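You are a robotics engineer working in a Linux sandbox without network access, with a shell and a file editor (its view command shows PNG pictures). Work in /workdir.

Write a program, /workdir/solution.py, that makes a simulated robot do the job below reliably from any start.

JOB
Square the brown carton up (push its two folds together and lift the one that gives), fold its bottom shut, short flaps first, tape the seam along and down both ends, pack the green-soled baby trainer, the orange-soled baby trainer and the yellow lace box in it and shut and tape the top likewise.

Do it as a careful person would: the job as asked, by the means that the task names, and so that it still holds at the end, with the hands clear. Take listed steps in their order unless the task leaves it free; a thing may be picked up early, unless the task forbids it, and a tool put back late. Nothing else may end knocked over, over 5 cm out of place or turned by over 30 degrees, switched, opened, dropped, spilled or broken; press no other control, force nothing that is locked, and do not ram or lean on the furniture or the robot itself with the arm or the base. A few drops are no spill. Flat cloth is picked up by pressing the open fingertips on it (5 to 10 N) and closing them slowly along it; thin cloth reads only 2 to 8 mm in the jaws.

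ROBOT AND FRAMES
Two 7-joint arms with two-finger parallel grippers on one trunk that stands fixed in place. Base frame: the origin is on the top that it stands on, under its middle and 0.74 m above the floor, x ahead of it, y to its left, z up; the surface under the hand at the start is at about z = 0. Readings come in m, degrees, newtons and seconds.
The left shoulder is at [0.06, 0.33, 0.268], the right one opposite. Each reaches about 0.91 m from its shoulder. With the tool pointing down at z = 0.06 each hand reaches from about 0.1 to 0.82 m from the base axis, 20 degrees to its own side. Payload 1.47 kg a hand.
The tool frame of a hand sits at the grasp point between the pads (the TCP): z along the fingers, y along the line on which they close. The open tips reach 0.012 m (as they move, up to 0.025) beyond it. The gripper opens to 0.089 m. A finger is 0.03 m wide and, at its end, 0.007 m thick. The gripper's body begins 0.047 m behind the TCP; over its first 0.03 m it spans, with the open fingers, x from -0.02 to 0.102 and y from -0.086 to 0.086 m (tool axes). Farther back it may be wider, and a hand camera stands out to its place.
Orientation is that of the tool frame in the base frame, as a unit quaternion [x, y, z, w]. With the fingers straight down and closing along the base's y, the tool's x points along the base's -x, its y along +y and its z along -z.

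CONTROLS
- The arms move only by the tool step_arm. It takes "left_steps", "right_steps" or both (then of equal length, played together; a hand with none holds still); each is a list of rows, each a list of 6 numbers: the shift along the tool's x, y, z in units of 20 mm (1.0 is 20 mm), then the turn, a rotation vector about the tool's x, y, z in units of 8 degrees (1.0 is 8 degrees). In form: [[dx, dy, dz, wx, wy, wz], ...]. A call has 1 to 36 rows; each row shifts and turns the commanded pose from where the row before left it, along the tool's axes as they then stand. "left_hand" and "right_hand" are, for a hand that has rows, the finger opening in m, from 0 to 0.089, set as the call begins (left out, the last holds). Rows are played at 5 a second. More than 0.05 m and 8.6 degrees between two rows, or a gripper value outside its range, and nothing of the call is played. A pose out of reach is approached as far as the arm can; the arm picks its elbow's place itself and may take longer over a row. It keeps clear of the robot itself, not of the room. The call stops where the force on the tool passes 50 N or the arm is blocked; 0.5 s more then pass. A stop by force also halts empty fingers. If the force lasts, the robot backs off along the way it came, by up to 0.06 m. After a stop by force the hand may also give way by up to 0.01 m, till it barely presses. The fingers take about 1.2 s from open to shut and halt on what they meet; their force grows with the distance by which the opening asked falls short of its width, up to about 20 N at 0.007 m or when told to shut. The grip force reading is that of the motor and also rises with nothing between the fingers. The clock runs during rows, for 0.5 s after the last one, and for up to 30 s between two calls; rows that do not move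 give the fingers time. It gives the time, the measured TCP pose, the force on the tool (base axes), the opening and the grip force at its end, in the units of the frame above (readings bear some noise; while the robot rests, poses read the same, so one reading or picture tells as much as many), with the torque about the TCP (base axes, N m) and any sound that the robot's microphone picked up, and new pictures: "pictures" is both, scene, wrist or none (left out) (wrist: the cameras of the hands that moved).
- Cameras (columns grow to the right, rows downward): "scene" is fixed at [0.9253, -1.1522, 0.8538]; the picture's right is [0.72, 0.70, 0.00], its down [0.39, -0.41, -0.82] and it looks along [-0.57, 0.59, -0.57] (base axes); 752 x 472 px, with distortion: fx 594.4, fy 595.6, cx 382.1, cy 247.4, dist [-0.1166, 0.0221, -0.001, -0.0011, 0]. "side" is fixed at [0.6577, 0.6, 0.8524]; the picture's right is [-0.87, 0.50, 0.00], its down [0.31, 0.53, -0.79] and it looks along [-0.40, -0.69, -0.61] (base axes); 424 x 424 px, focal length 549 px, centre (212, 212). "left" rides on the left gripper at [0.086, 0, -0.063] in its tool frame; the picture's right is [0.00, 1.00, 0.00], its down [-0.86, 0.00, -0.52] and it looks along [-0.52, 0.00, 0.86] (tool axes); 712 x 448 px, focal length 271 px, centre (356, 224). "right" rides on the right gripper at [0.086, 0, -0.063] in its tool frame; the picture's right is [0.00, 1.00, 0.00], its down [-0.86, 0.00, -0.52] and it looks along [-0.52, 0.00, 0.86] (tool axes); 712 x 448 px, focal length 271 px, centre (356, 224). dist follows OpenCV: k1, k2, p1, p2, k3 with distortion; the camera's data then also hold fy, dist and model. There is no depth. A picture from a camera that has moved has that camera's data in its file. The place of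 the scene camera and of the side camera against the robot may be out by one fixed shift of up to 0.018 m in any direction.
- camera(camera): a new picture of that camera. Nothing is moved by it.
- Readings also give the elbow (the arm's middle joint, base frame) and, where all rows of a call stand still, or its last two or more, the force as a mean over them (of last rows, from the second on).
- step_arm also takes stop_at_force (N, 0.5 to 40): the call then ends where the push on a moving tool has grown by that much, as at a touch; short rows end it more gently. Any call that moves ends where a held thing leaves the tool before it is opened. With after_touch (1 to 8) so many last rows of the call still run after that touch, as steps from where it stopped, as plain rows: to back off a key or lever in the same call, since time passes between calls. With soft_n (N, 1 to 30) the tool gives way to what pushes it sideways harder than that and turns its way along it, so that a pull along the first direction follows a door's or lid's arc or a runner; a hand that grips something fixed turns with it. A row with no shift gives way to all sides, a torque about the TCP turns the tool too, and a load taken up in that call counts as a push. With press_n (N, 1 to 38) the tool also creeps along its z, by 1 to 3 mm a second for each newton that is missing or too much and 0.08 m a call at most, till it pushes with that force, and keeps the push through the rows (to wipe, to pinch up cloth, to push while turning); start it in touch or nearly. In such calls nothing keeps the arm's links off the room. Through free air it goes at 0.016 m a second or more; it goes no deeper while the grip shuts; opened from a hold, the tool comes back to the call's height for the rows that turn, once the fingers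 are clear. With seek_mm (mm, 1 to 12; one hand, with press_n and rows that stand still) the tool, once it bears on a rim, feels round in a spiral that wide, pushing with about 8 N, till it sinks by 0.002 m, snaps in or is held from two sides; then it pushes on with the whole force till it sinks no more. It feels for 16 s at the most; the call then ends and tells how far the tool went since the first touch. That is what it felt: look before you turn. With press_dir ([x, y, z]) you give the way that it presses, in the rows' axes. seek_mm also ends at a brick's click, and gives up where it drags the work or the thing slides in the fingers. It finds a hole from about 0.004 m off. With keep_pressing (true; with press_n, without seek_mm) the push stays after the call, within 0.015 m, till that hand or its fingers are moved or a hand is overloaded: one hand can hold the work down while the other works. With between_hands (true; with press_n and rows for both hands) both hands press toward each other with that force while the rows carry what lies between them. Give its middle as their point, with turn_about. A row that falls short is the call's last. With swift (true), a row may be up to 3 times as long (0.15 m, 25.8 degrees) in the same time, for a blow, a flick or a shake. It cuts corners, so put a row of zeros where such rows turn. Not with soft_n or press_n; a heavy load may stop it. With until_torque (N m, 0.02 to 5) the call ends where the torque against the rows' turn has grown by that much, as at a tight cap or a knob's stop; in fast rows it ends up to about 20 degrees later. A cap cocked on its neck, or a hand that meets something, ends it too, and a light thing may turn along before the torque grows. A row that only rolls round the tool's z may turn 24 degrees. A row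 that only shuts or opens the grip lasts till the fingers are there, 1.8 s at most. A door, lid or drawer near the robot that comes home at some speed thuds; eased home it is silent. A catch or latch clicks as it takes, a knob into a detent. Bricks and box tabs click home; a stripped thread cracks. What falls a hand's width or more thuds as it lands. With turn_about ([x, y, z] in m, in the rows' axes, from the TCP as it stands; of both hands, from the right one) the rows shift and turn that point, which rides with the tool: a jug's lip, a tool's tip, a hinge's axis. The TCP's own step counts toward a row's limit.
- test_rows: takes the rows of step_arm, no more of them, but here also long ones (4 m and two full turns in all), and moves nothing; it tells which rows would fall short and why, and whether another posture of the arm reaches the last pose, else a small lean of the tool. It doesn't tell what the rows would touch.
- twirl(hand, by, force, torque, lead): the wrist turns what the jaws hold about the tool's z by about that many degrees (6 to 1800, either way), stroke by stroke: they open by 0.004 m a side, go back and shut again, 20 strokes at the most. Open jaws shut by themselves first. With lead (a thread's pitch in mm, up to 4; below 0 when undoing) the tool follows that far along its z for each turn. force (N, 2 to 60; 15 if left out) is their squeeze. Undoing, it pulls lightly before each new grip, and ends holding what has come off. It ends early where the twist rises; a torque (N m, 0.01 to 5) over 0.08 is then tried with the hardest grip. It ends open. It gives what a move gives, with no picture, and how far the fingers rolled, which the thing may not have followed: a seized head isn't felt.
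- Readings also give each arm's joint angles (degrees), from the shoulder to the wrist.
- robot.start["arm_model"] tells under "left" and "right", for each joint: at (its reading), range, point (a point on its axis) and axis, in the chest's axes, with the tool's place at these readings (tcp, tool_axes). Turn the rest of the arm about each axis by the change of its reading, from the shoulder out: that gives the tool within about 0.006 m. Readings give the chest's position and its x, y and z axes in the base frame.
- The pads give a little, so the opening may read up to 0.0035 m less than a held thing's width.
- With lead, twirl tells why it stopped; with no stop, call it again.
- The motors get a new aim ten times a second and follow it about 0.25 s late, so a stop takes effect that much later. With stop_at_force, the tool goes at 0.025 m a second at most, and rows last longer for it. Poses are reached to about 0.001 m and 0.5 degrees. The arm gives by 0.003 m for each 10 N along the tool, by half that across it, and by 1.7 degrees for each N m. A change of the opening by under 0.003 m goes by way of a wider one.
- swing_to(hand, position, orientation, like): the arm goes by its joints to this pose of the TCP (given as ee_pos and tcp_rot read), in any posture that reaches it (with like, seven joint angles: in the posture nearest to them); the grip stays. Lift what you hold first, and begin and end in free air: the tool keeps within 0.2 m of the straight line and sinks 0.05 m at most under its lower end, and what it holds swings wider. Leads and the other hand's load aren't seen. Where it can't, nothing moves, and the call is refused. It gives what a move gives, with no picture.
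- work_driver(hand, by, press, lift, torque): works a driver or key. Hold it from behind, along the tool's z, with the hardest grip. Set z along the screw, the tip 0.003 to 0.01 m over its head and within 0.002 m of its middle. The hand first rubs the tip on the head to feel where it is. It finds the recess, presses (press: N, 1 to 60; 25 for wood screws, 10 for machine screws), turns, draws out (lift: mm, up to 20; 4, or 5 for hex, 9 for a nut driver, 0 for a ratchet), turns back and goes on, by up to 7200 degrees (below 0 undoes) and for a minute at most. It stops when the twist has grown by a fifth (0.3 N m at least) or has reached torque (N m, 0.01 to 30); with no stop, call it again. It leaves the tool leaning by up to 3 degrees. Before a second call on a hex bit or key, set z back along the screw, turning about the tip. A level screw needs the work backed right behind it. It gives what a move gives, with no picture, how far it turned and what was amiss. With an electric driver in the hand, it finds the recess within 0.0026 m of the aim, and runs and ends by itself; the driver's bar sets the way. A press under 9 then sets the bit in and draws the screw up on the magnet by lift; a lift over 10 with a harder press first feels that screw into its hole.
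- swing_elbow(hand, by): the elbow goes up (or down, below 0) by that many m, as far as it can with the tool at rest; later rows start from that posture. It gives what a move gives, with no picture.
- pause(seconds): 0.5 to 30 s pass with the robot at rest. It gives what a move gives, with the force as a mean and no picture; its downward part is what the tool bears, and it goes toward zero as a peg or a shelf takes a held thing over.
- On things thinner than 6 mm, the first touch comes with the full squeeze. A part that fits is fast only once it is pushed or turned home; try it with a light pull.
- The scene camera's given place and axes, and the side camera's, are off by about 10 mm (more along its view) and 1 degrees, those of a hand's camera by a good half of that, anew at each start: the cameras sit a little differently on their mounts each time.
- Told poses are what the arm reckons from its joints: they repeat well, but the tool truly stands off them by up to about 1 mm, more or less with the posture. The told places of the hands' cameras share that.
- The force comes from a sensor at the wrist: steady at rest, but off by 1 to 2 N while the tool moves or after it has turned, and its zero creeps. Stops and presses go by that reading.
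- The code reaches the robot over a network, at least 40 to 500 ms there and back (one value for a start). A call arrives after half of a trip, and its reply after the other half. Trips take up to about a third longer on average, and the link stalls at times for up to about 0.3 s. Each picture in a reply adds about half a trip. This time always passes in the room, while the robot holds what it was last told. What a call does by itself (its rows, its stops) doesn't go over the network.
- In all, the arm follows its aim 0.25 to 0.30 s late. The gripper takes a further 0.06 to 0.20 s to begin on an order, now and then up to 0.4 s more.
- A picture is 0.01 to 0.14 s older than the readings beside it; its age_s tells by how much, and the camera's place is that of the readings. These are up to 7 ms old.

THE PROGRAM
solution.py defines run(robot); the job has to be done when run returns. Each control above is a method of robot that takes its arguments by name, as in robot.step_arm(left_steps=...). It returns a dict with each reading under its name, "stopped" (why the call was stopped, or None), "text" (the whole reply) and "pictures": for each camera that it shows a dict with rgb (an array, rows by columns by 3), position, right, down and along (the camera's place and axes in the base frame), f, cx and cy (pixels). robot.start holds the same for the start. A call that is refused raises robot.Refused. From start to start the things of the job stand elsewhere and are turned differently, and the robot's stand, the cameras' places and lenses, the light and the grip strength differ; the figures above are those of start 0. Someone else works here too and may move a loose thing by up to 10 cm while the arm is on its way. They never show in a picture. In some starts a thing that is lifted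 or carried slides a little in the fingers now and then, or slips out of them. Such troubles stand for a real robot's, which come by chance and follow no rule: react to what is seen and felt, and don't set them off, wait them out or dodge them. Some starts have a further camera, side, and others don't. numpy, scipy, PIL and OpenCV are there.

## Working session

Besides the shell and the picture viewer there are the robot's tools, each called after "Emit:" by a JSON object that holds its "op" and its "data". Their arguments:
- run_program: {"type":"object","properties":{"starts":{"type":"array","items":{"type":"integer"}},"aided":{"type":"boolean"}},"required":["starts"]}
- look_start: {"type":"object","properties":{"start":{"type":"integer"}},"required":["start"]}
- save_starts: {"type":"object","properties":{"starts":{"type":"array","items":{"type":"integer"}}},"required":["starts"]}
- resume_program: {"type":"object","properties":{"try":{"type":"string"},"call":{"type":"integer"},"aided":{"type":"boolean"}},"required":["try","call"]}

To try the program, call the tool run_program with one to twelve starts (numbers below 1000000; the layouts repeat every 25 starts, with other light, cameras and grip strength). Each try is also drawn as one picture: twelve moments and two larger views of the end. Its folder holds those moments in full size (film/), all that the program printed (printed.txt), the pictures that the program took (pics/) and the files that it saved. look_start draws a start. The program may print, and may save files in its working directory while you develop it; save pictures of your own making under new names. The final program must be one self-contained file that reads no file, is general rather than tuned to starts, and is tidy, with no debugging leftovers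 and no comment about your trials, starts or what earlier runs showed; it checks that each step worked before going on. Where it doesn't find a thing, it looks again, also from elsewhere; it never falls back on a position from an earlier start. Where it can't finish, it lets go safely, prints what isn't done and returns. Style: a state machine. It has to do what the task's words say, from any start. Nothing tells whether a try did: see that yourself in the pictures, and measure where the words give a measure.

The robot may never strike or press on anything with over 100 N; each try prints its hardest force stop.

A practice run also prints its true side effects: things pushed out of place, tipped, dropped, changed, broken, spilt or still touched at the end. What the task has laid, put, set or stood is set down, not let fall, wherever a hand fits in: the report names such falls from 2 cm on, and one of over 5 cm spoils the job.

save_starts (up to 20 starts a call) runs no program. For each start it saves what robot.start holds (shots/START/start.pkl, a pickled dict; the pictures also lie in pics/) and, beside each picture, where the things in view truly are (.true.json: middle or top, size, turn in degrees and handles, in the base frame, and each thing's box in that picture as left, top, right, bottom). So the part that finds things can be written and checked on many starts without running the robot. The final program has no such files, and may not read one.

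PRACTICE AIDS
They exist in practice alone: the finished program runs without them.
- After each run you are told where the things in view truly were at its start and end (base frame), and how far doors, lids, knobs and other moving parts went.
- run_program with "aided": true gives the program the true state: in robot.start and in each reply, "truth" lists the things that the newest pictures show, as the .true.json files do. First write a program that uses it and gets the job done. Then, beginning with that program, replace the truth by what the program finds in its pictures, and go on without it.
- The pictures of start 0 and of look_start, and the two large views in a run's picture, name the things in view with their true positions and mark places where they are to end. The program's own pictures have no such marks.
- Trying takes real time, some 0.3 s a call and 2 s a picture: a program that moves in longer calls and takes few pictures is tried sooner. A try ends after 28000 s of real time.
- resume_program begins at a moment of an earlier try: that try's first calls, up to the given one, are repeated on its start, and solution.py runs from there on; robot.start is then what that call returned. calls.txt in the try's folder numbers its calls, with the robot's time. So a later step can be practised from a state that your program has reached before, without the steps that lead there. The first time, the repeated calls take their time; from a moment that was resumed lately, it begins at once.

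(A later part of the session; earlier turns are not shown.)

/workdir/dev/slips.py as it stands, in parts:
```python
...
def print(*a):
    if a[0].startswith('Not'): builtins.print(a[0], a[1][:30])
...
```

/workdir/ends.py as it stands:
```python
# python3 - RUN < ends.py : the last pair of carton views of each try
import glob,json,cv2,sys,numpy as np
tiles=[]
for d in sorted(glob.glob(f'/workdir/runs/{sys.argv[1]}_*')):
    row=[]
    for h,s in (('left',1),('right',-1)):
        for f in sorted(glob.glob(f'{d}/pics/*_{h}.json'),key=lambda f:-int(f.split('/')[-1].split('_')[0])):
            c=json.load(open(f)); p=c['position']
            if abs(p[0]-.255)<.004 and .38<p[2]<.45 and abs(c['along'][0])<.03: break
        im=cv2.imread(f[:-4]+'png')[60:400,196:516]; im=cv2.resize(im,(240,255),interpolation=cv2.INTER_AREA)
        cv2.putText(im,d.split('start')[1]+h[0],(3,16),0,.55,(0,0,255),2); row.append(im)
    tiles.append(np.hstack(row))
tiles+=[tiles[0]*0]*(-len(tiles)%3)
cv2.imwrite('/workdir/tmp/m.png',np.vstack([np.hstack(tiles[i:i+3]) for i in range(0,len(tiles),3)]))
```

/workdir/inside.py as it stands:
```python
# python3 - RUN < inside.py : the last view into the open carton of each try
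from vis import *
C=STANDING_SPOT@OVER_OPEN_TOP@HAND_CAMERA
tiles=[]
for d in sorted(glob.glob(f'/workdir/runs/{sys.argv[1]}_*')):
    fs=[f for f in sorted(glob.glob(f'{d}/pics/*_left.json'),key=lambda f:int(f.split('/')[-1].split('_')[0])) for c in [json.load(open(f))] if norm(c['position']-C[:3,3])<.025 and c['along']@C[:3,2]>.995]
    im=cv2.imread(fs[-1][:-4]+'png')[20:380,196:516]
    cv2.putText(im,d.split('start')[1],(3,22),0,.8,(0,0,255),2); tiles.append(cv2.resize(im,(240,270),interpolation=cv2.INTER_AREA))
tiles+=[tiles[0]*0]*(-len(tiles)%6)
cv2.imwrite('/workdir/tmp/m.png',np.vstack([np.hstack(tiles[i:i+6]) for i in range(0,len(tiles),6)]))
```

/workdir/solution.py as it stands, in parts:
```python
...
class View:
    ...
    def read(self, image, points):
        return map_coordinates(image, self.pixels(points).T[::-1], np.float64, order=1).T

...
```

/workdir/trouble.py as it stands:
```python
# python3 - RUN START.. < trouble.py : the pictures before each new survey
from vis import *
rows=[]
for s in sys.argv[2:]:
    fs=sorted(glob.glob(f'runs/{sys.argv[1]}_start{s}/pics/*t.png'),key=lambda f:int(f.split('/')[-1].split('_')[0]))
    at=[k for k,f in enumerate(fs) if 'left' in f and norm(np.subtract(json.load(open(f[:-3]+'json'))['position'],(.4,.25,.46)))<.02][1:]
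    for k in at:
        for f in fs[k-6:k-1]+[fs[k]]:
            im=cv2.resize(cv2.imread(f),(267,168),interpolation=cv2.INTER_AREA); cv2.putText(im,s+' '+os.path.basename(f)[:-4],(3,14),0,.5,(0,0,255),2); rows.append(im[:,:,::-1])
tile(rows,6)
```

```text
truly, at the end (base frame, m): brown carton middle [0.349, -0.03, 0.047], turned -90.0 degrees; green-soled baby trainer middle [0.277, -0.059, 0.036], turned -179.0 degrees; brown carton inside top [0.272, -0.03, 0.008], turned -90.0 degrees; orange-soled baby trainer middle [0.223, -0.008, 0.035], turned -178.0 degrees; yellow lace box middle [0.327, 0.027, 0.02], turned 89.0 degrees; brown carton left top flap middle [0.274, 0.041, 0.089], turned to 90.0 degrees (shut 90.0, open 0.0); brown carton right top flap middle [0.27, -0.106, 0.089], turned to 90.0 degrees (shut 90.0, open 0.0); brown carton back top flap middle [0.233, -0.035, 0.093], turned to 90.2 degrees (shut 90.0, open 0.0); brown carton front top flap middle [0.31, -0.03, 0.093], turned to 90.3 degrees (shut 90.0, open 0.0); brown carton left wall middle [0.272, 0.079, 0.047], turned to 87.7 degrees (shut 90.0, open 0.0); brown carton right wall middle [0.271, -0.144, 0.047], turned to 87.7 degrees (shut 90.0, open 0.0); brown carton back wall middle [0.195, -0.035, 0.047], turned to 92.3 degrees (shut 90.0, open 0.0); leaflet middle [0.485, -0.17, 0.133], turned -90.0 degrees; brown carton left bottom flap middle [0.274, 0.041, 0.005], turned to 89.7 degrees (shut 90.0, open 0.0); brown carton back bottom flap middle [0.233, -0.035, 0.002], turned to 90.0 degrees (shut 90.0, open 0.0); brown carton front bottom flap middle [0.31, -0.03, 0.002], turned to 90.0 degrees (shut 90.0, open 0.0)
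truly, parts that move: brown carton front top flap turns from 90 (shut) to 0 (open) degrees: 0 at the start, -1.4 to 90.8 on the way, 90.3 at the end; brown carton back top flap turns from 90 (shut) to 0 (open) degrees: 0 at the start, 0 to 90.3 on the way, 90.2 at the end; brown carton left top flap turns from 90 (shut) to 0 (open) degrees: 0 at the start, 0 to 107.3 on the way, 90 at the end; brown carton right top flap turns from 90 (shut) to 0 (open) degrees: -0 at the start, -0 to 110.2 on the way, 90 at the end; brown carton left wall turns from 90 (shut) to 0 (open) degrees: 2 at the start, 2 to 135 on the way, 87.7 at the end; brown carton back wall turns from 90 (shut) to 0 (open) degrees: 178 at the start, 45 to 178 on the way, 92.3 at the end; brown carton back bottom flap turns from 90 (shut) to 0 (open) degrees: 0 at the start, 0 to 90.3 on the way, 90 at the end; brown carton left bottom flap turns from 90 (shut) to 0 (open) degrees: 0 at the start, 0 to 151.9 on the way, 89.7 at the end

start 129: the program ran to its end; ended at 1265 s after 663 calls; force stops 0; side effects: none; picture: runs/079_start129/film.png
truly, at the start (base frame, m): brown carton middle [0.154, -0.104, 0.002], turned -99.0 degrees; green-soled baby trainer middle [0.187, 0.161, 0.029], turned -84.0 degrees; brown carton inside top [0.115, -0.098, 0.079], turned -99.0 degrees; orange-soled baby trainer middle [0.252, 0.065, 0.029], turned 84.0 degrees; yellow lace box middle [0.024, 0.221, 0.013], turned 48.0 degrees; leaflet middle [0.477, -0.259, 0.133], turned -85.0 degrees; brown carton front top flap middle [0.237, -0.117, 0.002], turned to 0.0 degrees (shut 90.0, open 0.0); brown carton left top flap middle [0.238, -0.081, 0.008], turned to 0.0 degrees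 (shut 90.0, open 0.0); brown carton back top flap middle [0.214, -0.265, 0.011], turned to 0.0 degrees (shut 90.0, open 0.0); notebook middle [0.501, 0.295, 0.007], turned -10.0 degrees; brown carton left wall middle [0.159, -0.069, 0.008], turned to 2.0 degrees (shut 90.0, open 0.0); brown carton back wall middle [0.131, -0.252, 0.011], turned to 178.0 degrees (shut 90.0, open 0.0)
truly, at the end (base frame, m): brown carton middle [0.348, -0.029, 0.047], turned -90.0 degrees; brown carton inside top [0.271, -0.029, 0.008], turned -90.0 degrees; orange-soled baby trainer middle [0.223, -0.007, 0.035], turned -180.0 degrees; yellow lace box middle [0.326, 0.028, 0.02], turned 89.0 degrees; brown carton left top flap middle [0.273, 0.042, 0.089], turned to 90.0 degrees (shut 90.0, open 0.0); brown carton right top flap middle [0.269, -0.105, 0.089], turned to 90.0 degrees (shut 90.0, open 0.0); brown carton back top flap middle [0.233, -0.034, 0.093], turned to 90.2 degrees (shut 90.0, open 0.0); brown carton front top flap middle [0.31, -0.029, 0.093], turned to 90.3 degrees (shut 90.0, open 0.0); brown carton left wall middle [0.272, 0.08, 0.047], turned to 87.6 degrees (shut 90.0, open 0.0); brown carton right wall middle [0.27, -0.143, 0.047], turned to 87.6 degrees (shut 90.0, open 0.0); brown carton back wall middle [0.194, -0.034, 0.047], turned to 92.4 degrees (shut 90.0, open 0.0); brown carton left bottom flap middle [0.273, 0.042, 0.005], turned to 89.7 degrees (shut 90.0, open 0.0); leaflet middle [0.487, -0.262, 0.133], turned -87.0 degrees; brown carton back bottom flap middle [0.233, -0.034, 0.002], turned to 90.0 degrees (shut 90.0, open 0.0); brown carton front bottom flap middle [0.31, -0.029, 0.002], turned to 90.0 degrees (shut 90.0, open 0.0)
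truly, parts that move: brown carton front top flap turns from 90 (shut) to 0 (open) degrees: 0 at the start, -1.4 to 90.8 on the way, 90.3 at the end; brown carton left top flap turns from 90 (shut) to 0 (open) degrees: 0 at the start, 0 to 107.3 on the way, 90 at the end; brown carton back top flap turns from 90 (shut) to 0 (open) degrees: 0 at the start, -1.3 to 90.3 on the way, 90.2 at the end; brown carton left wall turns from 90 (shut) to 0 (open) degrees: 2 at the start, 2 to 135 on the way, 87.6 at the end; brown carton back wall turns from 90 (shut) to 0 (open) degrees: 178 at the start, 45 to 178 on the way, 92.4 at the end; brown carton back bottom flap turns from 90 (shut) to 0 (open) degrees: 0 at the start, 0 to 90.3 on the way, 90 at the end; brown carton left bottom flap turns from 90 (shut) to 0 (open) degrees: 0 at the start, 0 to 151.1 on the way, 89.7 at the end; brown carton front bottom flap turns from 90 (shut) to 0 (open) degrees: 0 at the start, 0 to 90.3 on the way, 90 at the end

start 130: the program ran to its end; ended at 1950 s after 862 calls; force stops 0; side effects: none; picture: runs/079_start130/film.png
truly, at the start (base frame, m): green-soled baby trainer middle [0.247, 0.282, 0.029], turned 72.0 degrees; brown carton inside top [0.161, -0.113, 0.079], turned -103.0 degrees; orange-soled baby trainer middle [0.245, 0.089, 0.029], turned 127.0 degrees; yellow lace box middle [0.05, 0.116, 0.013], turned 153.0 degrees; leaflet middle [0.496, -0.154, 0.133], turned -97.0 degrees; brown carton left top flap middle [0.286, -0.107, 0.008], turned to 0.0 degrees (shut 90.0, open 0.0); brown carton front top flap middle [0.281, -0.142, 0.002], turned to 0.0 degrees (shut 90.0, open 0.0); notebook middle [0.501, 0.295, 0.007],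 turned -10.0 degrees; brown carton back top flap middle [0.247, -0.288, 0.011], turned to 0.0 degrees (shut 90.0, open 0.0); brown carton left wall middle [0.208, -0.088, 0.008], turned to 2.0 degrees (shut 90.0, open 0.0); brown carton right top flap middle [0.235, -0.321, 0.004], turned to -0.0 degrees (shut 90.0, open 0.0); brown carton back wall middle [0.165, -0.268, 0.011], turned to 178.0 degrees (shut 90.0, open 0.0); brown carton left bottom flap middle [0.13, -0.07, 0.008], turned to 0.0 degrees (shut 90.0, open 0.0); brown carton right wall middle [0.157, -0.303, 0.004], turned to 2.0 degrees (shut 90.0, open 0.0); brown carton front bottom flap middle [0.118, -0.103, 0.002], turned to 0.0 degrees (shut 90.0, open 0.0)
truly, at the end (base frame, m): brown carton middle [0.35, -0.031, 0.047], turned -88.0 degrees; green-soled baby trainer middle [0.28, -0.064, 0.036], turned -176.0 degrees; brown carton inside top [0.273, -0.034, 0.008], turned -88.0 degrees; orange-soled baby trainer middle [0.223, -0.018, 0.035], turned -175.0 degrees; yellow lace box middle [0.326, 0.025, 0.02], turned -88.0 degrees; brown carton right top flap middle [0.275, -0.109, 0.089], turned to 90.0 degrees (shut 90.0, open 0.0); brown carton right wall middle [0.277, -0.147, 0.047], turned to 89.3 degrees (shut 90.0, open 0.0); leaflet middle [0.496, -0.154, 0.133], turned -97.0 degrees; red tape gun middle [0.138, -0.515, 0.029], turned 14.0 degrees; notebook middle [0.501, 0.295, 0.007], turned -10.0 degrees; brown carton left top flap middle [0.271, 0.039, 0.089], turned to 90.0 degrees (shut 90.0, open 0.0); brown carton front top flap middle [0.312, -0.033, 0.093], turned to 90.3 degrees (shut 90.0, open 0.0); brown carton left wall middle [0.269, 0.077, 0.047], turned to 89.3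 degrees (shut 90.0, open 0.0); brown carton back top flap middle [0.235, -0.037, 0.093], turned to 90.2 degrees (shut 90.0, open 0.0)
truly, parts that move: brown carton left top flap turns from 90 (shut) to 0 (open) degrees: 0 at the start, 0 to 107.7 on the way, 90 at the end; brown carton front top flap turns from 90 (shut) to 0 (open) degrees: 0 at the start, -1.8 to 91.2 on the way, 90.3 at the end; brown carton back top flap turns from 90 (shut) to 0 (open) degrees: 0 at the start, 0 to 90.3 on the way, 90.2 at the end; brown carton left wall turns from 90 (shut) to 0 (open) degrees: 2 at the start, 2 to 135 on the way, 89.3 at the end; brown carton right top flap turns from 90 (shut) to 0 (open) degrees: -0 at the start, -0 to 110.8 on the way, 90 at the end; brown carton back wall turns from 90 (shut) to 0 (open) degrees: 178 at the start, 45 to 178 on the way, 90.7 at the end; brown carton left bottom flap turns from 90 (shut) to 0 (open) degrees: 0 at the start, 0 to 151.7 on the way, 89.7 at the end; brown carton right wall turns from 90 (shut) to 0 (open) degrees: 2 at the start, 2 to 135 on the way, 89.3 at the end
clear_bench: the orange-soled trainer is not where it was
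take_gun: a move of the right hand was cut short
take_gun: the tape gun is not in the hand
take_gun: a move of the right hand was cut short

start 133: the program ran to its end; ended at 1502 s after 681 calls; force stops 0; side effects: none; picture: runs/079_start133/film.png
truly, at the start (base frame, m): brown carton middle [0.126, -0.145, 0.002], turned -90.0 degrees; green-soled baby trainer middle [0.273, 0.218, 0.029], turned 112.0 degrees; brown carton inside top [0.086, -0.145, 0.079], turned -90.0 degrees; orange-soled baby trainer middle [0.141, 0.178, 0.029], turned 8.0 degrees; yellow lace box middle [0.048, 0.157, 0.013], turned -70.0 degrees; leaflet middle [0.485, -0.22, 0.133], turned -90.0 degrees; brown carton front top flap middle [0.21, -0.145, 0.002], turned to 0.0 degrees (shut 90.0, open 0.0); brown carton left top flap middle [0.206, -0.11, 0.008], turned to 0.0 degrees (shut 90.0, open 0.0); brown carton back top flap middle [0.21, -0.295, 0.011], turned to 0.0 degrees (shut 90.0, open 0.0); notebook middle [0.501, 0.245, 0.007], turned -10.0 degrees; brown carton right top flap middle [0.206, -0.33, 0.004], turned to -0.0 degrees (shut 90.0, open 0.0); brown carton left wall middle [0.126, -0.11, 0.008], turned to 2.0 degrees (shut 90.0, open 0.0); brown carton back wall middle [0.126, -0.295, 0.011], turned to 178.0 degrees (shut 90.0, open 0.0); brown carton right wall middle [0.126, -0.33, 0.004], turned to 2.0 degrees (shut 90.0, open 0.0)
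truly, at the end (base frame, m): brown carton middle [0.349, -0.034, 0.047], turned -91.0 degrees; green-soled baby trainer middle [0.28, -0.062, 0.036], turned -179.0 degrees; brown carton inside top [0.272, -0.032, 0.008], turned -91.0 degrees; orange-soled baby trainer middle [0.223, -0.011, 0.035], turned -178.0 degrees; yellow lace box middle [0.328, 0.024, 0.02], turned -91.0 degrees; brown carton left top flap middle [0.274, 0.041, 0.089], turned to 90.0 degrees (shut 90.0, open 0.0); brown carton right top flap middle [0.27, -0.106, 0.089], turned to 90.0 degrees (shut 90.0, open 0.0); brown carton back top flap middle [0.234, -0.032, 0.093], turned to 90.3 degrees (shut 90.0, open 0.0); brown carton front top flap middle [0.311, -0.033, 0.093], turned to 90.3 degrees (shut 90.0, open 0.0); brown carton right wall middle [0.27, -0.144, 0.047], turned to 89.6 degrees (shut 90.0, open 0.0); brown carton left wall middle [0.275, 0.079, 0.047], turned to 89.6 degrees (shut 90.0, open 0.0); brown carton back wall middle [0.195, -0.031, 0.047], turned to 90.4 degrees (shut 90.0, open 0.0); leaflet middle [0.485, -0.22, 0.133], turned -90.0 degrees; brown carton right bottom flap middle [0.27, -0.106, 0.005], turned to 89.7 degrees (shut 90.0, open 0.0); brown carton left bottom flap middle [0.274, 0.041, 0.005], turned to 89.7 degrees (shut 90.0, open 0.0); brown carton back bottom flap middle [0.234, -0.032, 0.002], turned to 90.0 degrees (shut 90.0, open 0.0)
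truly, parts that move: brown carton front top flap turns from 90 (shut) to 0 (open) degrees: 0 at the start, -1 to 91.3 on the way, 90.3 at the end; brown carton left top flap turns from 90 (shut) to 0 (open) degrees: 0 at the start, 0 to 107.6 on the way, 90 at the end; brown carton back top flap turns from 90 (shut) to 0 (open) degrees: 0 at the start, -0.1 to 90.3 on the way, 90.3 at the end; brown carton right top flap turns from 90 (shut) to 0 (open) degrees: -0 at the start, -0 to 112.1 on the way, 90 at the end; brown carton left wall turns from 90 (shut) to 0 (open) degrees: 2 at the start, 2 to 135 on the way, 89.6 at the end; brown carton back wall turns from 90 (shut) to 0 (open) degrees: 178 at the start, 45 to 178 on the way, 90.4 at the end; brown carton right wall turns from 90 (shut) to 0 (open) degrees: 2 at the start, 2 to 135 on the way, 89.6 at the end; brown carton right bottom flap turns from 90 (shut) to 0 (open) degrees: -0 at the start, -0 to 151 on the way, 89.7 at the end
clear_bench: the lace box is not where it was

start 134: the program ran to its end; ended at 1120 s after 621 calls; force stops 0; side effects: none; picture: runs/079_start134/film.png
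truly, at the start (base frame, m): brown carton middle [0.239, -0.058, 0.002], turned -88.0 degrees; green-soled baby trainer middle [0.224, 0.294, 0.029], turned -66.0 degrees; brown carton inside top [0.199, -0.059, 0.079], turned -88.0 degrees; orange-soled baby trainer middle [0.247, 0.154, 0.029], turned 67.0 degrees; yellow lace box middle [0.06, 0.138, 0.013], turned -124.0 degrees; leaflet middle [0.474, -0.144, 0.133], turned -93.0 degrees; notebook middle [0.501, 0.295, 0.007], turned -10.0 degrees; brown carton left top flap middle [0.318, -0.021, 0.008], turned to 0.0 degrees (shut 90.0, open 0.0); brown carton front top flap middle [0.322, -0.056, 0.002], turned to 0.0 degrees (shut 90.0, open 0.0); brown carton left wall middle [0.238, -0.023, 0.008], turned to 2.0 degrees (shut 90.0, open 0.0); brown carton back top flap middle [0.327, -0.206, 0.011], turned to 0.0 degrees (shut 90.0, open 0.0); brown carton right top flap middle [0.324, -0.241, 0.004], turned to -0.0 degrees (shut 90.0, open 0.0); brown carton back wall middle [0.243, -0.208, 0.011], turned to 178.0 degrees (shut 90.0, open 0.0); brown carton left bottom flap middle [0.158, -0.025, 0.008], turned to 0.0 degrees (shut 90.0, open 0.0); brown carton front bottom flap middle [0.155, -0.061, 0.002], turned to 0.0 degrees (shut 90.0, open 0.0); brown carton right wall middle [0.244, -0.243, 0.004], turned to 2.0 degrees (shut 90.0, open 0.0)
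truly, at the end (base frame, m): brown carton middle [0.355, -0.032, 0.047], turned -90.0 degrees; green-soled baby trainer middle [0.285, -0.063, 0.036], turned -178.0 degrees; brown carton inside top [0.278, -0.032, 0.008], turned -90.0 degrees; orange-soled baby trainer middle [0.229, -0.011, 0.035], turned -177.0 degrees; yellow lace box middle [0.333, 0.024, 0.02], turned -90.0 degrees; brown carton right top flap middle [0.276, -0.109, 0.089], turned to 90.0 degrees (shut 90.0, open 0.0); brown carton left top flap middle [0.279, 0.039, 0.089], turned to 90.0 degrees (shut 90.0, open 0.0); brown carton back top flap middle [0.239, -0.038, 0.093], turned to 90.2 degrees (shut 90.0, open 0.0); brown carton front top flap middle [0.317, -0.032, 0.093], turned to 90.3 degrees (shut 90.0, open 0.0); brown carton right wall middle [0.278, -0.147, 0.047], turned to 87.7 degrees (shut 90.0, open 0.0); brown carton left wall middle [0.278, 0.077, 0.047], turned to 87.7 degrees (shut 90.0, open 0.0); brown carton back wall middle [0.201, -0.038, 0.047], turned to 92.3 degrees (shut 90.0, open 0.0); leaflet middle [0.474, -0.144, 0.133], turned -93.0 degrees; brown carton right bottom flap middle [0.276, -0.109, 0.005], turned to 89.7 degrees (shut 90.0, open 0.0); brown carton left bottom flap middle [0.279, 0.039, 0.005], turned to 89.7 degrees (shut 90.0, open 0.0); brown carton back bottom flap middle [0.239, -0.038, 0.002], turned to 90.0 degrees (shut 90.0, open 0.0)
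truly, parts that move: brown carton left top flap turns from 90 (shut) to 0 (open) degrees: 0 at the start, 0 to 107.3 on the way, 90 at the end; brown carton front top flap turns from 90 (shut) to 0 (open) degrees: 0 at the start, -1.5 to 90.8 on the way, 90.3 at the end; brown carton left wall turns from 90 (shut) to 0 (open) degrees: 2 at the start, 2 to 135 on the way, 87.7 at the end; brown carton back top flap turns from 90 (shut) to 0 (open) degrees: 0 at the start, -0.9 to 90.3 on the way, 90.2 at the end; brown carton right top flap turns from 90 (shut) to 0 (open) degrees: -0 at the start, -0 to 109.7 on the way, 90 at the end; brown carton back wall turns from 90 (shut) to 0 (open) degrees: 178 at the start, 45 to 178 on the way, 92.3 at the end; brown carton left bottom flap turns from 90 (shut) to 0 (open) degrees: 0 at the start, 0 to 151 on the way, 89.7 at the end; brown carton front bottom flap turns from 90 (shut) to 0 (open) degrees: 0 at the start, 0 to 90.3 on the way, 90 at the end

start 136: the program ran to its end; ended at 1456 s after 661 calls; force stops 0; side effects: none; picture: runs/079_start136/film.png
truly, at the start (base frame, m): brown carton middle [0.217, -0.229, 0.002], turned -87.0 degrees; green-soled baby trainer middle [0.22, 0.189, 0.029], turned -11.0 degrees; brown carton inside top [0.177, -0.231, 0.079], turned -87.0 degrees; orange-soled baby trainer middle [0.158, -0.027, 0.029], turned -89.0 degrees; yellow lace box middle [0.109, 0.213, 0.013], turned -54.0 degrees; brown carton back top flap middle [0.308, -0.374, 0.011], turned to 0.0 degrees (shut 90.0, open 0.0); leaflet middle [0.44, -0.206, 0.133], turned -88.0 degrees; brown carton back wall middle [0.225, -0.379, 0.011], turned to 178.0 degrees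 (shut 90.0, open 0.0); brown carton left top flap middle [0.294, -0.19, 0.008], turned to 0.0 degrees (shut 90.0, open 0.0); red tape gun middle [0.14, -0.569, 0.029], turned -1.0 degrees; brown carton front top flap middle [0.3, -0.224, 0.002], turned to 0.0 degrees (shut 90.0, open 0.0); brown carton back bottom flap middle [0.141, -0.383, 0.011], turned to 0.0 degrees (shut 90.0, open 0.0); brown carton left wall middle [0.215, -0.194, 0.008], turned to 2.0 degrees (shut 90.0, open 0.0); pen pot middle [0.501, -0.735, 0.049], turned -90.0 degrees; notebook middle [0.501, 0.195, 0.007], turned -10.0 degrees; brown carton front bottom flap middle [0.133, -0.234, 0.002], turned to 0.0 degrees (shut 90.0, open 0.0)
truly, at the end (base frame, m): brown carton middle [0.348, -0.031, 0.047], turned -90.0 degrees; green-soled baby trainer middle [0.278, -0.059, 0.036], turned -178.0 degrees; brown carton inside top [0.271, -0.031, 0.008], turned -90.0 degrees; orange-soled baby trainer middle [0.221, -0.011, 0.035], turned -177.0 degrees; yellow lace box middle [0.326, 0.029, 0.02], turned 90.0 degrees; brown carton left top flap middle [0.271, 0.041, 0.089], turned to 90.0 degrees (shut 90.0, open 0.0); brown carton right top flap middle [0.27, -0.106, 0.089], turned to 90.0 degrees (shut 90.0, open 0.0); brown carton back top flap middle [0.232, -0.034, 0.093], turned to 90.2 degrees (shut 90.0, open 0.0); brown carton front top flap middle [0.31, -0.031, 0.093], turned to 90.3 degrees (shut 90.0, open 0.0); brown carton left wall middle [0.271, 0.079, 0.047], turned to 89.0 degrees (shut 90.0, open 0.0); brown carton right wall middle [0.271, -0.144, 0.047], turned to 89.0 degrees (shut 90.0, open 0.0); leaflet middle [0.464, -0.208, 0.133], turned -89.0 degrees; brown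 carton back wall middle [0.194, -0.034, 0.047], turned to 91.0 degrees (shut 90.0, open 0.0); brown carton left bottom flap middle [0.271, 0.041, 0.005], turned to 89.7 degrees (shut 90.0, open 0.0); brown carton back bottom flap middle [0.232, -0.034, 0.002], turned to 90.0 degrees (shut 90.0, open 0.0); brown carton front bottom flap middle [0.31, -0.031, 0.002], turned to 90.0 degrees (shut 90.0, open 0.0)
truly, parts that move: brown carton back top flap turns from 90 (shut) to 0 (open) degrees: 0 at the start, -0.3 to 90.3 on the way, 90.2 at the end; brown carton back wall turns from 90 (shut) to 0 (open) degrees: 178 at the start, 45 to 178 on the way, 91 at the end; brown carton left top flap turns from 90 (shut) to 0 (open) degrees: 0 at the start, 0 to 107.5 on the way, 90 at the end; brown carton front top flap turns from 90 (shut) to 0 (open) degrees: 0 at the start, -1.8 to 91.1 on the way, 90.3 at the end; brown carton back bottom flap turns from 90 (shut) to 0 (open) degrees: 0 at the start, 0 to 90.4 on the way, 90 at the end; brown carton left wall turns from 90 (shut) to 0 (open) degrees: 2 at the start, 2 to 135 on the way, 89 at the end; brown carton front bottom flap turns from 90 (shut) to 0 (open) degrees: 0 at the start, 0 to 90.3 on the way, 90 at the end; brown carton left bottom flap turns from 90 (shut) to 0 (open) degrees: 0 at the start, 0 to 151.3 on the way, 89.7 at the end

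start 138: the program ran to its end; ended at 1245 s after 660 calls; force stops 0; side effects: none; picture: runs/079_start138/film.png
truly, at the start (base frame, m): brown carton middle [0.181, -0.176, 0.002], turned -77.0 degrees; green-soled baby trainer middle [0.29, 0.07, 0.029], turned -172.0 degrees; brown carton inside top [0.142, -0.185, 0.079], turned -77.0 degrees; orange-soled baby trainer middle [0.252, 0.193, 0.029], turned 89.0 degrees; yellow lace box middle [0.117, 0.047, 0.013], turned -179.0 degrees; leaflet middle [0.482, -0.192, 0.133], turned -90.0 degrees; brown carton back top flap middle [0.296, -0.303, 0.011], turned to 0.0 degrees (shut 90.0, open 0.0); notebook middle [0.501, 0.195, 0.007], turned -10.0 degrees; brown carton back wall middle [0.214, -0.322, 0.011], turned to 178.0 degrees (shut 90.0, open 0.0); brown carton left top flap middle [0.251, -0.124, 0.008], turned to 0.0 degrees (shut 90.0, open 0.0); red tape gun middle [0.263, -0.641, 0.029], turned 3.0 degrees; brown carton back bottom flap middle [0.133, -0.341, 0.011], turned to 0.0 degrees (shut 90.0, open 0.0); brown carton front top flap middle [0.262, -0.157, 0.002], turned to 0.0 degrees (shut 90.0, open 0.0); brown carton left wall middle [0.173, -0.141, 0.008], turned to 2.0 degrees (shut 90.0, open 0.0)
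truly, at the end (base frame, m): brown carton middle [0.353, -0.033, 0.047], turned -90.0 degrees; green-soled baby trainer middle [0.282, -0.06, 0.036], turned -179.0 degrees; brown carton inside top [0.276, -0.032, 0.008], turned -90.0 degrees; orange-soled baby trainer middle [0.227, -0.015, 0.035], turned -177.0 degrees; yellow lace box middle [0.331, 0.024, 0.02], turned -90.0 degrees; brown carton right top flap middle [0.275, -0.109, 0.089], turned to 90.0 degrees (shut 90.0, open 0.0); brown carton left top flap middle [0.278, 0.038, 0.089], turned to 90.0 degrees (shut 90.0, open 0.0); brown carton back top flap middle [0.238, -0.038, 0.093], turned to 90.2 degrees (shut 90.0, open 0.0); brown carton front top flap middle [0.315, -0.032, 0.093], turned to 90.3 degrees (shut 90.0, open 0.0); brown carton left wall middle [0.276, 0.076, 0.047], turned to 87.7 degrees (shut 90.0, open 0.0); brown carton right wall middle [0.276, -0.147, 0.047], turned to 87.7 degrees (shut 90.0, open 0.0); brown carton back wall middle [0.2, -0.038, 0.047], turned to 92.3 degrees (shut 90.0, open 0.0); leaflet middle [0.482, -0.192, 0.133], turned -90.0 degrees; brown carton left bottom flap middle [0.278, 0.038, 0.005], turned to 89.7 degrees (shut 90.0, open 0.0); brown carton back bottom flap middle [0.238, -0.038, 0.002], turned to 90.0 degrees (shut 90.0, open 0.0); brown carton front bottom flap middle [0.315, -0.032, 0.002], turned to 90.0 degrees (shut 90.0, open 0.0)
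truly, parts that move: brown carton back top flap turns from 90 (shut) to 0 (open) degrees: 0 at the start, 0 to 90.3 on the way, 90.2 at the end; brown carton back wall turns from 90 (shut) to 0 (open) degrees: 178 at the start, 45 to 178 on the way, 92.3 at the end; brown carton left top flap turns from 90 (shut) to 0 (open) degrees: 0 at the start, 0 to 107.5 on the way, 90 at the end; brown carton back bottom flap turns from 90 (shut) to 0 (open) degrees: 0 at the start, 0 to 90.3 on the way, 90 at the end; brown carton front top flap turns from 90 (shut) to 0 (open) degrees: 0 at the start, -2.6 to 90.8 on the way, 90.3 at the end; brown carton left wall turns from 90 (shut) to 0 (open) degrees: 2 at the start, 2 to 135 on the way, 87.7 at the end; brown carton front bottom flap turns from 90 (shut) to 0 (open) degrees: 0 at the start, 0 to 90.3 on the way, 90 at the end; brown carton left bottom flap turns from 90 (shut) to 0 (open) degrees: 0 at the start, 0 to 151.6 on the way, 89.7 at the end
pack: the green-soled trainer is not where it was

start 141: the program ran to its end; ended at 1358 s after 710 calls; force stops 0; side effects: none; picture: runs/079_start141/film.png
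truly, at the start (base frame, m): brown carton middle [0.126, -0.095, 0.002], turned -90.0 degrees; green-soled baby trainer middle [0.206, 0.308, 0.029], turned 2.0 degrees; brown carton inside top [0.086, -0.095, 0.079], turned -90.0 degrees; orange-soled baby trainer middle [0.206, 0.11, 0.029], turned -86.0 degrees; yellow lace box middle [-0.001, 0.17, 0.013], turned 175.0 degrees; leaflet middle [0.485, -0.17, 0.133], turned -90.0 degrees; notebook middle [0.501, 0.295, 0.007], turned -10.0 degrees; brown carton left top flap middle [0.206, -0.06, 0.008], turned to 0.0 degrees (shut 90.0, open 0.0); brown carton front top flap middle [0.21, -0.095, 0.002], turned to 0.0 degrees (shut 90.0, open 0.0); brown carton back top flap middle [0.21, -0.245, 0.011], turned to 0.0 degrees (shut 90.0, open 0.0); brown carton right top flap middle [0.206, -0.28, 0.004], turned to -0.0 degrees (shut 90.0, open 0.0); brown carton left wall middle [0.126, -0.06, 0.008], turned to 2.0 degrees (shut 90.0, open 0.0); brown carton back wall middle [0.126, -0.245, 0.011], turned to 178.0 degrees (shut 90.0, open 0.0)
truly, at the end (base frame, m): brown carton middle [0.349, -0.031, 0.047], turned -91.0 degrees; green-soled baby trainer middle [0.278, -0.06, 0.036], turned 180.0 degrees; brown carton inside top [0.272, -0.029, 0.008], turned -91.0 degrees; orange-soled baby trainer middle [0.223, -0.009, 0.035], turned -179.0 degrees; yellow lace box middle [0.328, 0.026, 0.02], turned 89.0 degrees; brown carton left top flap middle [0.275, 0.041, 0.089], turned to 90.0 degrees (shut 90.0, open 0.0); brown carton right top flap middle [0.269, -0.106, 0.089], turned to 90.0 degrees (shut 90.0, open 0.0); brown carton back top flap middle [0.233, -0.034, 0.093], turned to 90.3 degrees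 (shut 90.0, open 0.0); brown carton front top flap middle [0.311, -0.03, 0.093], turned to 90.3 degrees (shut 90.0, open 0.0); brown carton left wall middle [0.274, 0.079, 0.047], turned to 87.7 degrees (shut 90.0, open 0.0); brown carton right wall middle [0.27, -0.144, 0.047], turned to 87.7 degrees (shut 90.0, open 0.0); brown carton back wall middle [0.195, -0.034, 0.047], turned to 92.3 degrees (shut 90.0, open 0.0); leaflet middle [0.485, -0.17, 0.133], turned -90.0 degrees; brown carton left bottom flap middle [0.275, 0.041, 0.005], turned to 89.7 degrees (shut 90.0, open 0.0); brown carton back bottom flap middle [0.233, -0.034, 0.002], turned to 90.0 degrees (shut 90.0, open 0.0); brown carton front bottom flap middle [0.311, -0.03, 0.002], turned to 90.0 degrees (shut 90.0, open 0.0)
truly, parts that move: brown carton left top flap turns from 90 (shut) to 0 (open) degrees: 0 at the start, 0 to 107.4 on the way, 90 at the end; brown carton front top flap turns from 90 (shut) to 0 (open) degrees: 0 at the start, -1.5 to 90.8 on the way, 90.3 at the end; brown carton back top flap turns from 90 (shut) to 0 (open) degrees: 0 at the start, 0 to 90.3 on the way, 90.3 at the end; brown carton right top flap turns from 90 (shut) to 0 (open) degrees: -0 at the start, -0.1 to 111.4 on the way, 90 at the end; brown carton left wall turns from 90 (shut) to 0 (open) degrees: 2 at the start, 2 to 135 on the way, 87.7 at the end; brown carton back wall turns from 90 (shut) to 0 (open) degrees: 178 at the start, 45 to 178 on the way, 92.3 at the end; brown carton right wall turns from 90 (shut) to 0 (open) degrees: 2 at the start, 2 to 135 on the way, 87.7 at the end; brown carton left bottom flap turns from 90 (shut) to 0 (open) degrees: 0 at the start, 0 to 151.4 on the way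, 89.7 at the end
pack: the orange-soled trainer is not where it was

start 144: the program ran to its end; ended at 1212 s after 644 calls; force stops 0; side effects: none; picture: runs/079_start144/film.png
truly, at the start (base frame, m): brown carton middle [0.126, -0.095, 0.002], turned -90.0 degrees; green-soled baby trainer middle [0.237, 0.273, 0.029], turned -18.0 degrees; brown carton inside top [0.086, -0.095, 0.079], turned -90.0 degrees; orange-soled baby trainer middle [0.26, 0.075, 0.029], turned 71.0 degrees; yellow lace box middle [0.097, 0.188, 0.013], turned 2.0 degrees; leaflet middle [0.485, -0.17, 0.133], turned -90.0 degrees; brown carton left top flap middle [0.206, -0.06, 0.008], turned to 0.0 degrees (shut 90.0, open 0.0); brown carton front top flap middle [0.21, -0.095, 0.002], turned to 0.0 degrees (shut 90.0, open 0.0); brown carton back top flap middle [0.21, -0.245, 0.011], turned to 0.0 degrees (shut 90.0, open 0.0); notebook middle [0.501, 0.295, 0.007], turned -10.0 degrees; brown carton left wall middle [0.126, -0.06, 0.008], turned to 2.0 degrees (shut 90.0, open 0.0); brown carton back wall middle [0.126, -0.245, 0.011], turned to 178.0 degrees (shut 90.0, open 0.0); brown carton left bottom flap middle [0.046, -0.06, 0.008], turned to 0.0 degrees (shut 90.0, open 0.0)
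truly, at the end (base frame, m): brown carton middle [0.347, -0.031, 0.047], turned -91.0 degrees; green-soled baby trainer middle [0.278, -0.063, 0.036], turned -179.0 degrees; brown carton inside top [0.271, -0.03, 0.008], turned -91.0 degrees; orange-soled baby trainer middle [0.223, -0.012, 0.035], turned 177.0 degrees; yellow lace box middle [0.326, 0.026, 0.02], turned 89.0 degrees; brown carton left top flap middle [0.273, 0.041, 0.089], turned to 90.0 degrees (shut 90.0, open 0.0); brown carton right top flap middle [0.269, -0.106, 0.089], turned to 90.0 degrees (shut 90.0, open 0.0); brown carton back top flap middle [0.232, -0.035, 0.093], turned to 90.2 degrees (shut 90.0, open 0.0); brown carton front top flap middle [0.309, -0.03, 0.093], turned to 90.3 degrees (shut 90.0, open 0.0); brown carton right wall middle [0.269, -0.144, 0.047], turned to 87.9 degrees (shut 90.0, open 0.0); brown carton left wall middle [0.272, 0.079, 0.047], turned to 87.9 degrees (shut 90.0, open 0.0); brown carton back wall middle [0.194, -0.034, 0.047], turned to 92.1 degrees (shut 90.0, open 0.0); leaflet middle [0.485, -0.17, 0.133], turned -90.0 degrees; brown carton left bottom flap middle [0.273, 0.041, 0.005], turned to 89.7 degrees (shut 90.0, open 0.0); brown carton back bottom flap middle [0.232, -0.035, 0.002], turned to 90.0 degrees (shut 90.0, open 0.0); brown carton front bottom flap middle [0.309, -0.03, 0.002], turned to 90.0 degrees (shut 90.0, open 0.0)
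truly, parts that move: brown carton left top flap turns from 90 (shut) to 0 (open) degrees: 0 at the start, 0 to 107.5 on the way, 90 at the end; brown carton front top flap turns from 90 (shut) to 0 (open) degrees: 0 at the start, -1.6 to 90.8 on the way, 90.3 at the end; brown carton back top flap turns from 90 (shut) to 0 (open) degrees: 0 at the start, -1.5 to 90.3 on the way, 90.2 at the end; brown carton left wall turns from 90 (shut) to 0 (open) degrees: 2 at the start, 2 to 135 on the way, 87.9 at the end; brown carton back wall turns from 90 (shut) to 0 (open) degrees: 178 at the start, 45 to 178 on the way, 92.1 at the end; brown carton left bottom flap turns from 90 (shut) to 0 (open) degrees: 0 at the start, 0 to 148.6 on the way, 89.7 at the end; brown carton front bottom flap turns from 90 (shut) to 0 (open) degrees: 0 at the start, 0 to 90.3 on the way, 90 at the end; brown carton back bottom flap turns from 90 (shut) to 0 (open) degrees: 0 at the start, 0 to 90.3 on the way, 90 at the end
```

```bash
cd /workdir
python3 - 079 < ends.py && cp tmp/m.png tmp/ends.png; python3 - 079 < inside.py && cp tmp/m.png tmp/inside.png; python3 - 079 130 125 < trouble.py
```

```text
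(no output)
```

View /workdir/tmp/ends.png

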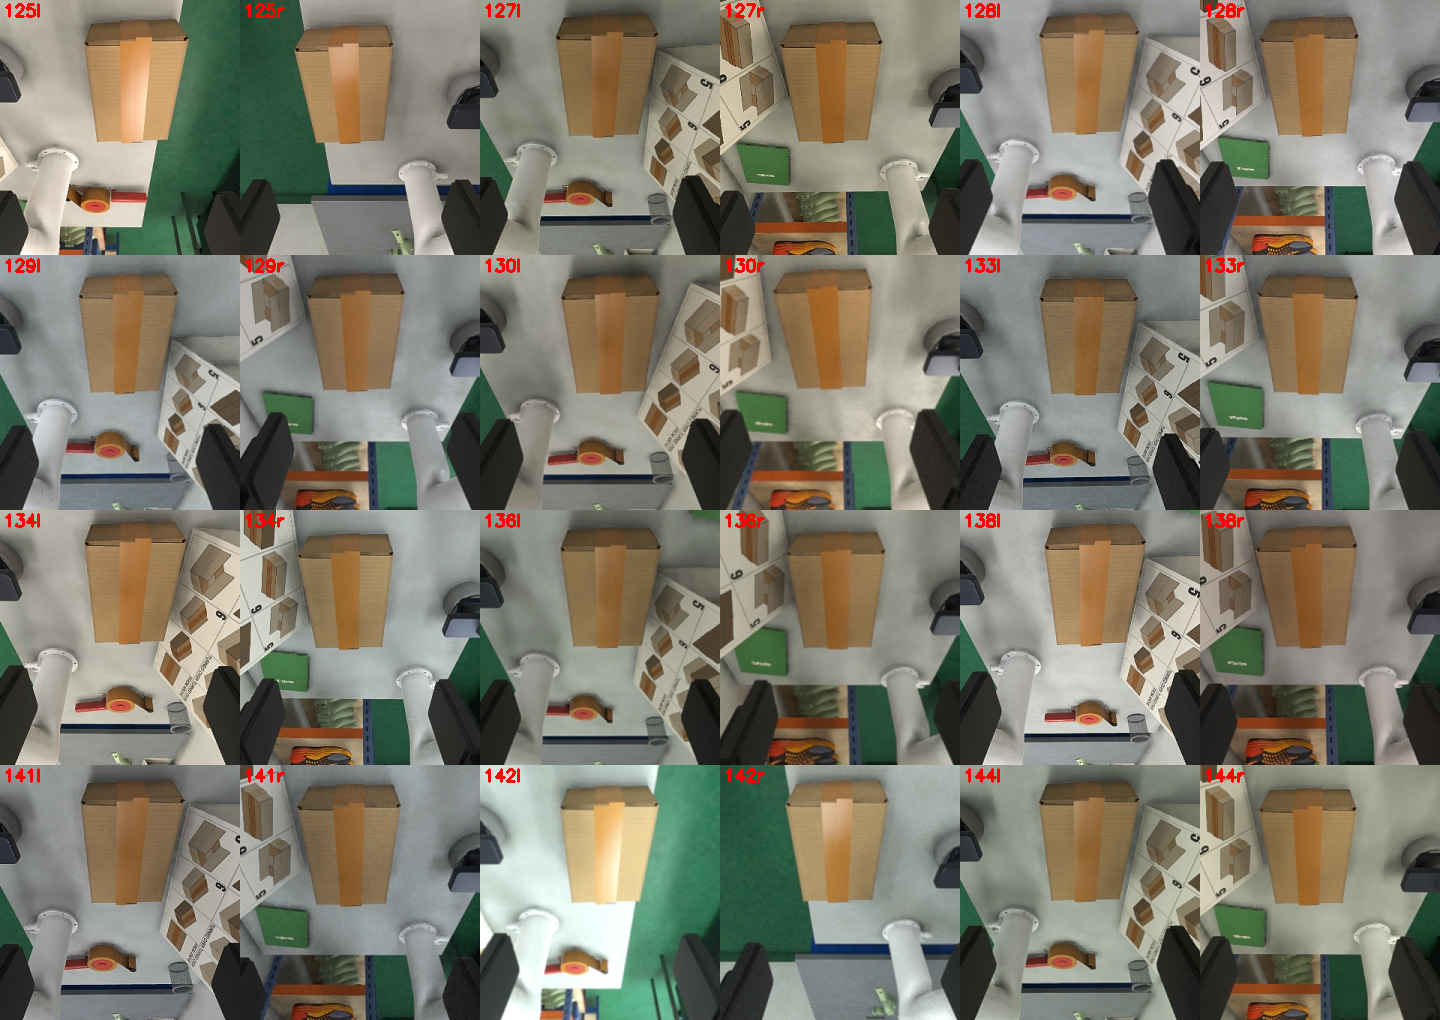

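View /workdir/tmp/inside.png

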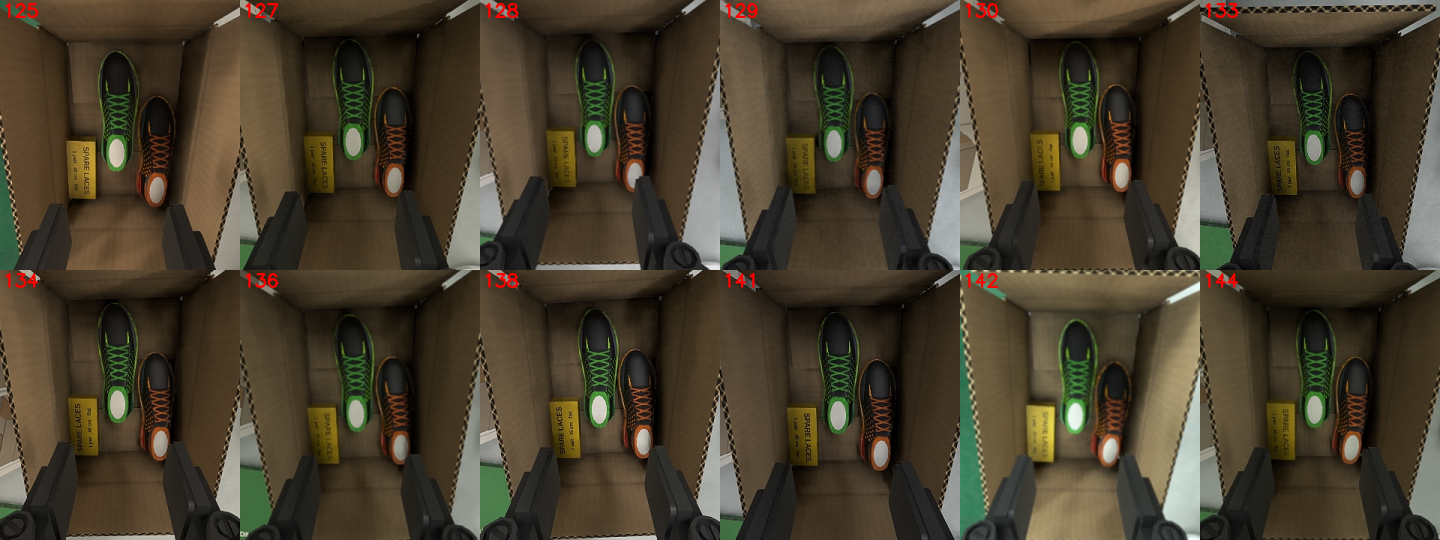

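View /workdir/tmp/m.png

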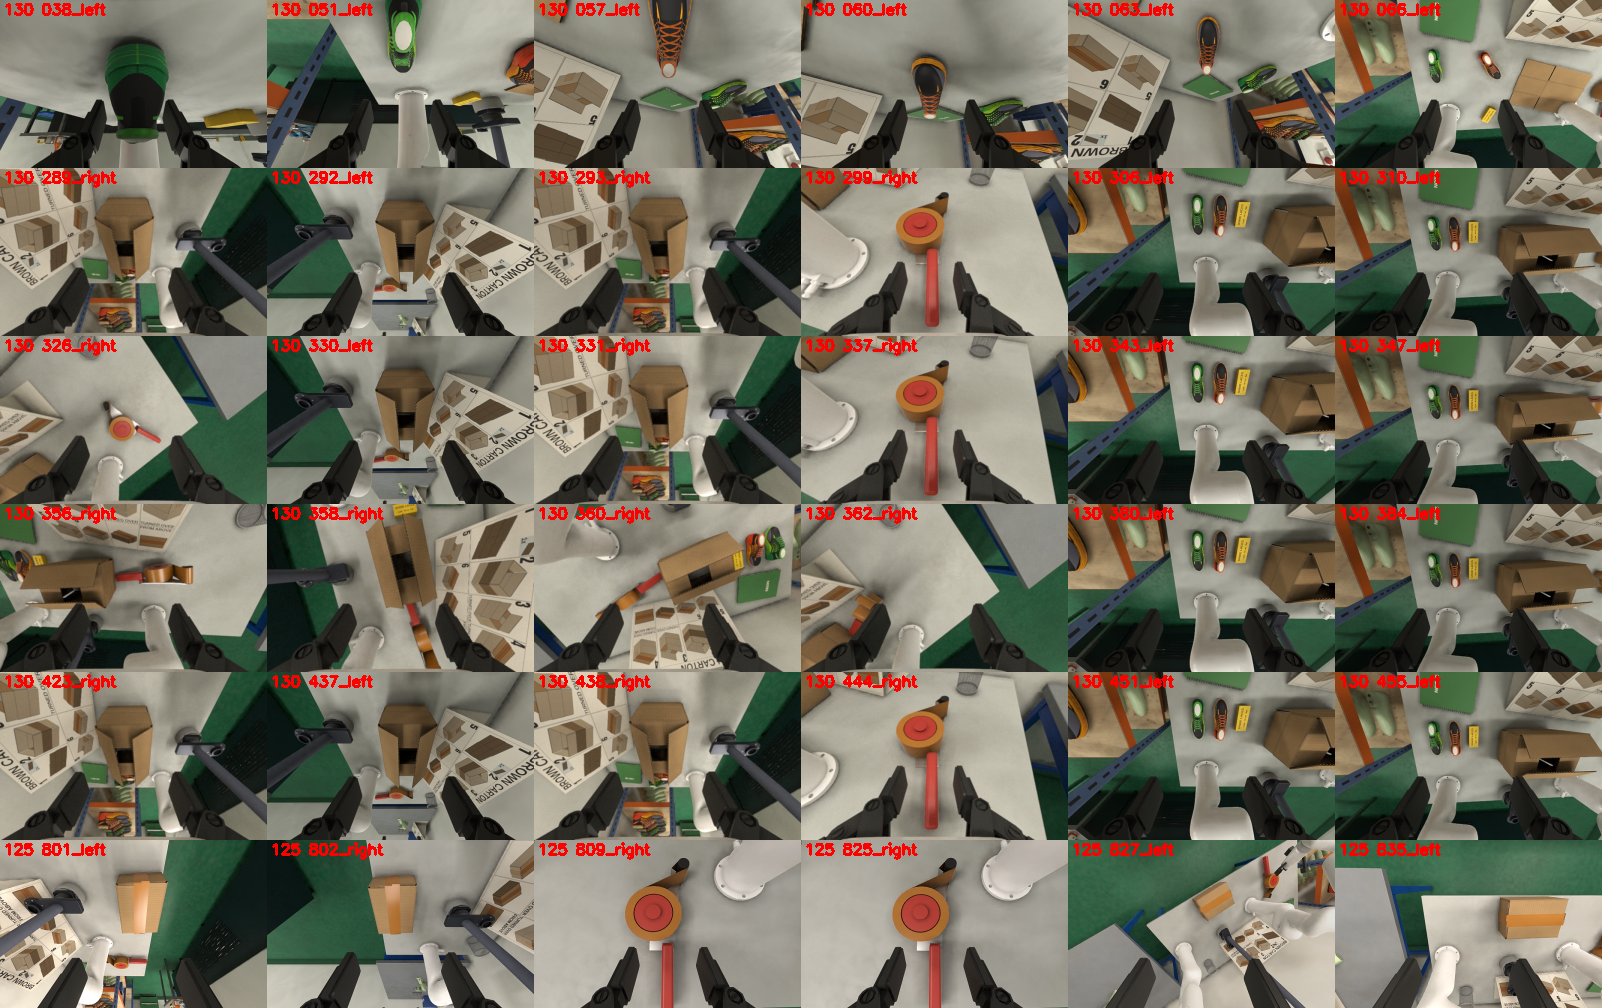

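```bash
cd /workdir && cmp solution.py tmp/solution_078.py && cmp solution.py runs/079_start144/solution.py && echo same-as-tested; sed -n 1,24p solution.py; echo ---; grep -nE "open\(|pickle|imwrite|imread|truth|\.save|\.load\(|TODO|debug|trial|run [0-9]|start [0-9]" solution.py; grep -n "print(" solution.py; python3 - <<'EOF'
import ast,collections,re
s=open('solution.py').read(); t=ast.parse(s); w=collections.Counter(re.findall(r'\w+',s))
names=[n.name for n in ast.walk(t) if isinstance(n,(ast.FunctionDef,ast.ClassDef))]+[x.id for n in t.body if isinstance(n,ast.Assign) for g in n.targets for x in ast.walk(g) if isinstance(x,ast.Name)]
print('unused:',[n for n in names if w[n]<2])
EOF
echo "tries with 'Not done':" $(grep -l "Not done" runs/07[89]_*/printed.txt | wc -l); echo "tries with a thing not where it was:" $(grep -l "not where it was" runs/07[89]_*/printed.txt | wc -l)
```

```text
same-as-tested
"""Squares up a flat carton, shuts and tapes its bottom, packs it, and shuts and tapes its top.

Lengths are in metres and angles in degrees; a pose is a 4 x 4 matrix in the base frame.
The job is the state machine in class Job; Eyes finds things, Rig moves the arms.
"""
import collections
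import functools
import itertools
import re

import cv2
import numpy as np
from numpy.linalg import inv, norm
from scipy.ndimage import map_coordinates
from scipy.optimize import least_squares
from scipy.spatial.transform import Rotation

LEFT, RIGHT = 'left', 'right'
HANDS = (LEFT, RIGHT)
SIDE = {LEFT: 1, RIGHT: -1}
OTHER = {LEFT: RIGHT, RIGHT: LEFT}
X, Y, Z = np.eye(3)
OPEN = 0.089

---
675:def footprint(name, pose, margin=0.0):
1229:        core = footprint(name, place, -0.01)
1496:                print(f'{state}: {trouble}')
1582:        print('Not done:', ', '.join(step for step, done in steps.items() if not done) or 'tidy up')
1599:                   if name not in self.laid_out or nearest(self.bench(), footprint(name, places[name])) < 0]
1697:        patch = footprint(name, spot)
1698:        return (self.eyes.bare(footprint(name, spot, 0.016)) and nearest(self.others(name), patch) > room
1736:        elif nearest(bench, footprint(name, place)) < 0:
1755:        self.slide(name, max(spots, key=lambda spot: nearest(self.others(name), footprint(name, spot))), holds, 0)
2107:            return nearest([BENCH, SQUARING_STRIP], footprint(GUN, place)) > 0.02 and self.easiest_lift(place)[0] < cost
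unused: []
tries with 'Not done': 0
tries with a thing not where it was: 12
```

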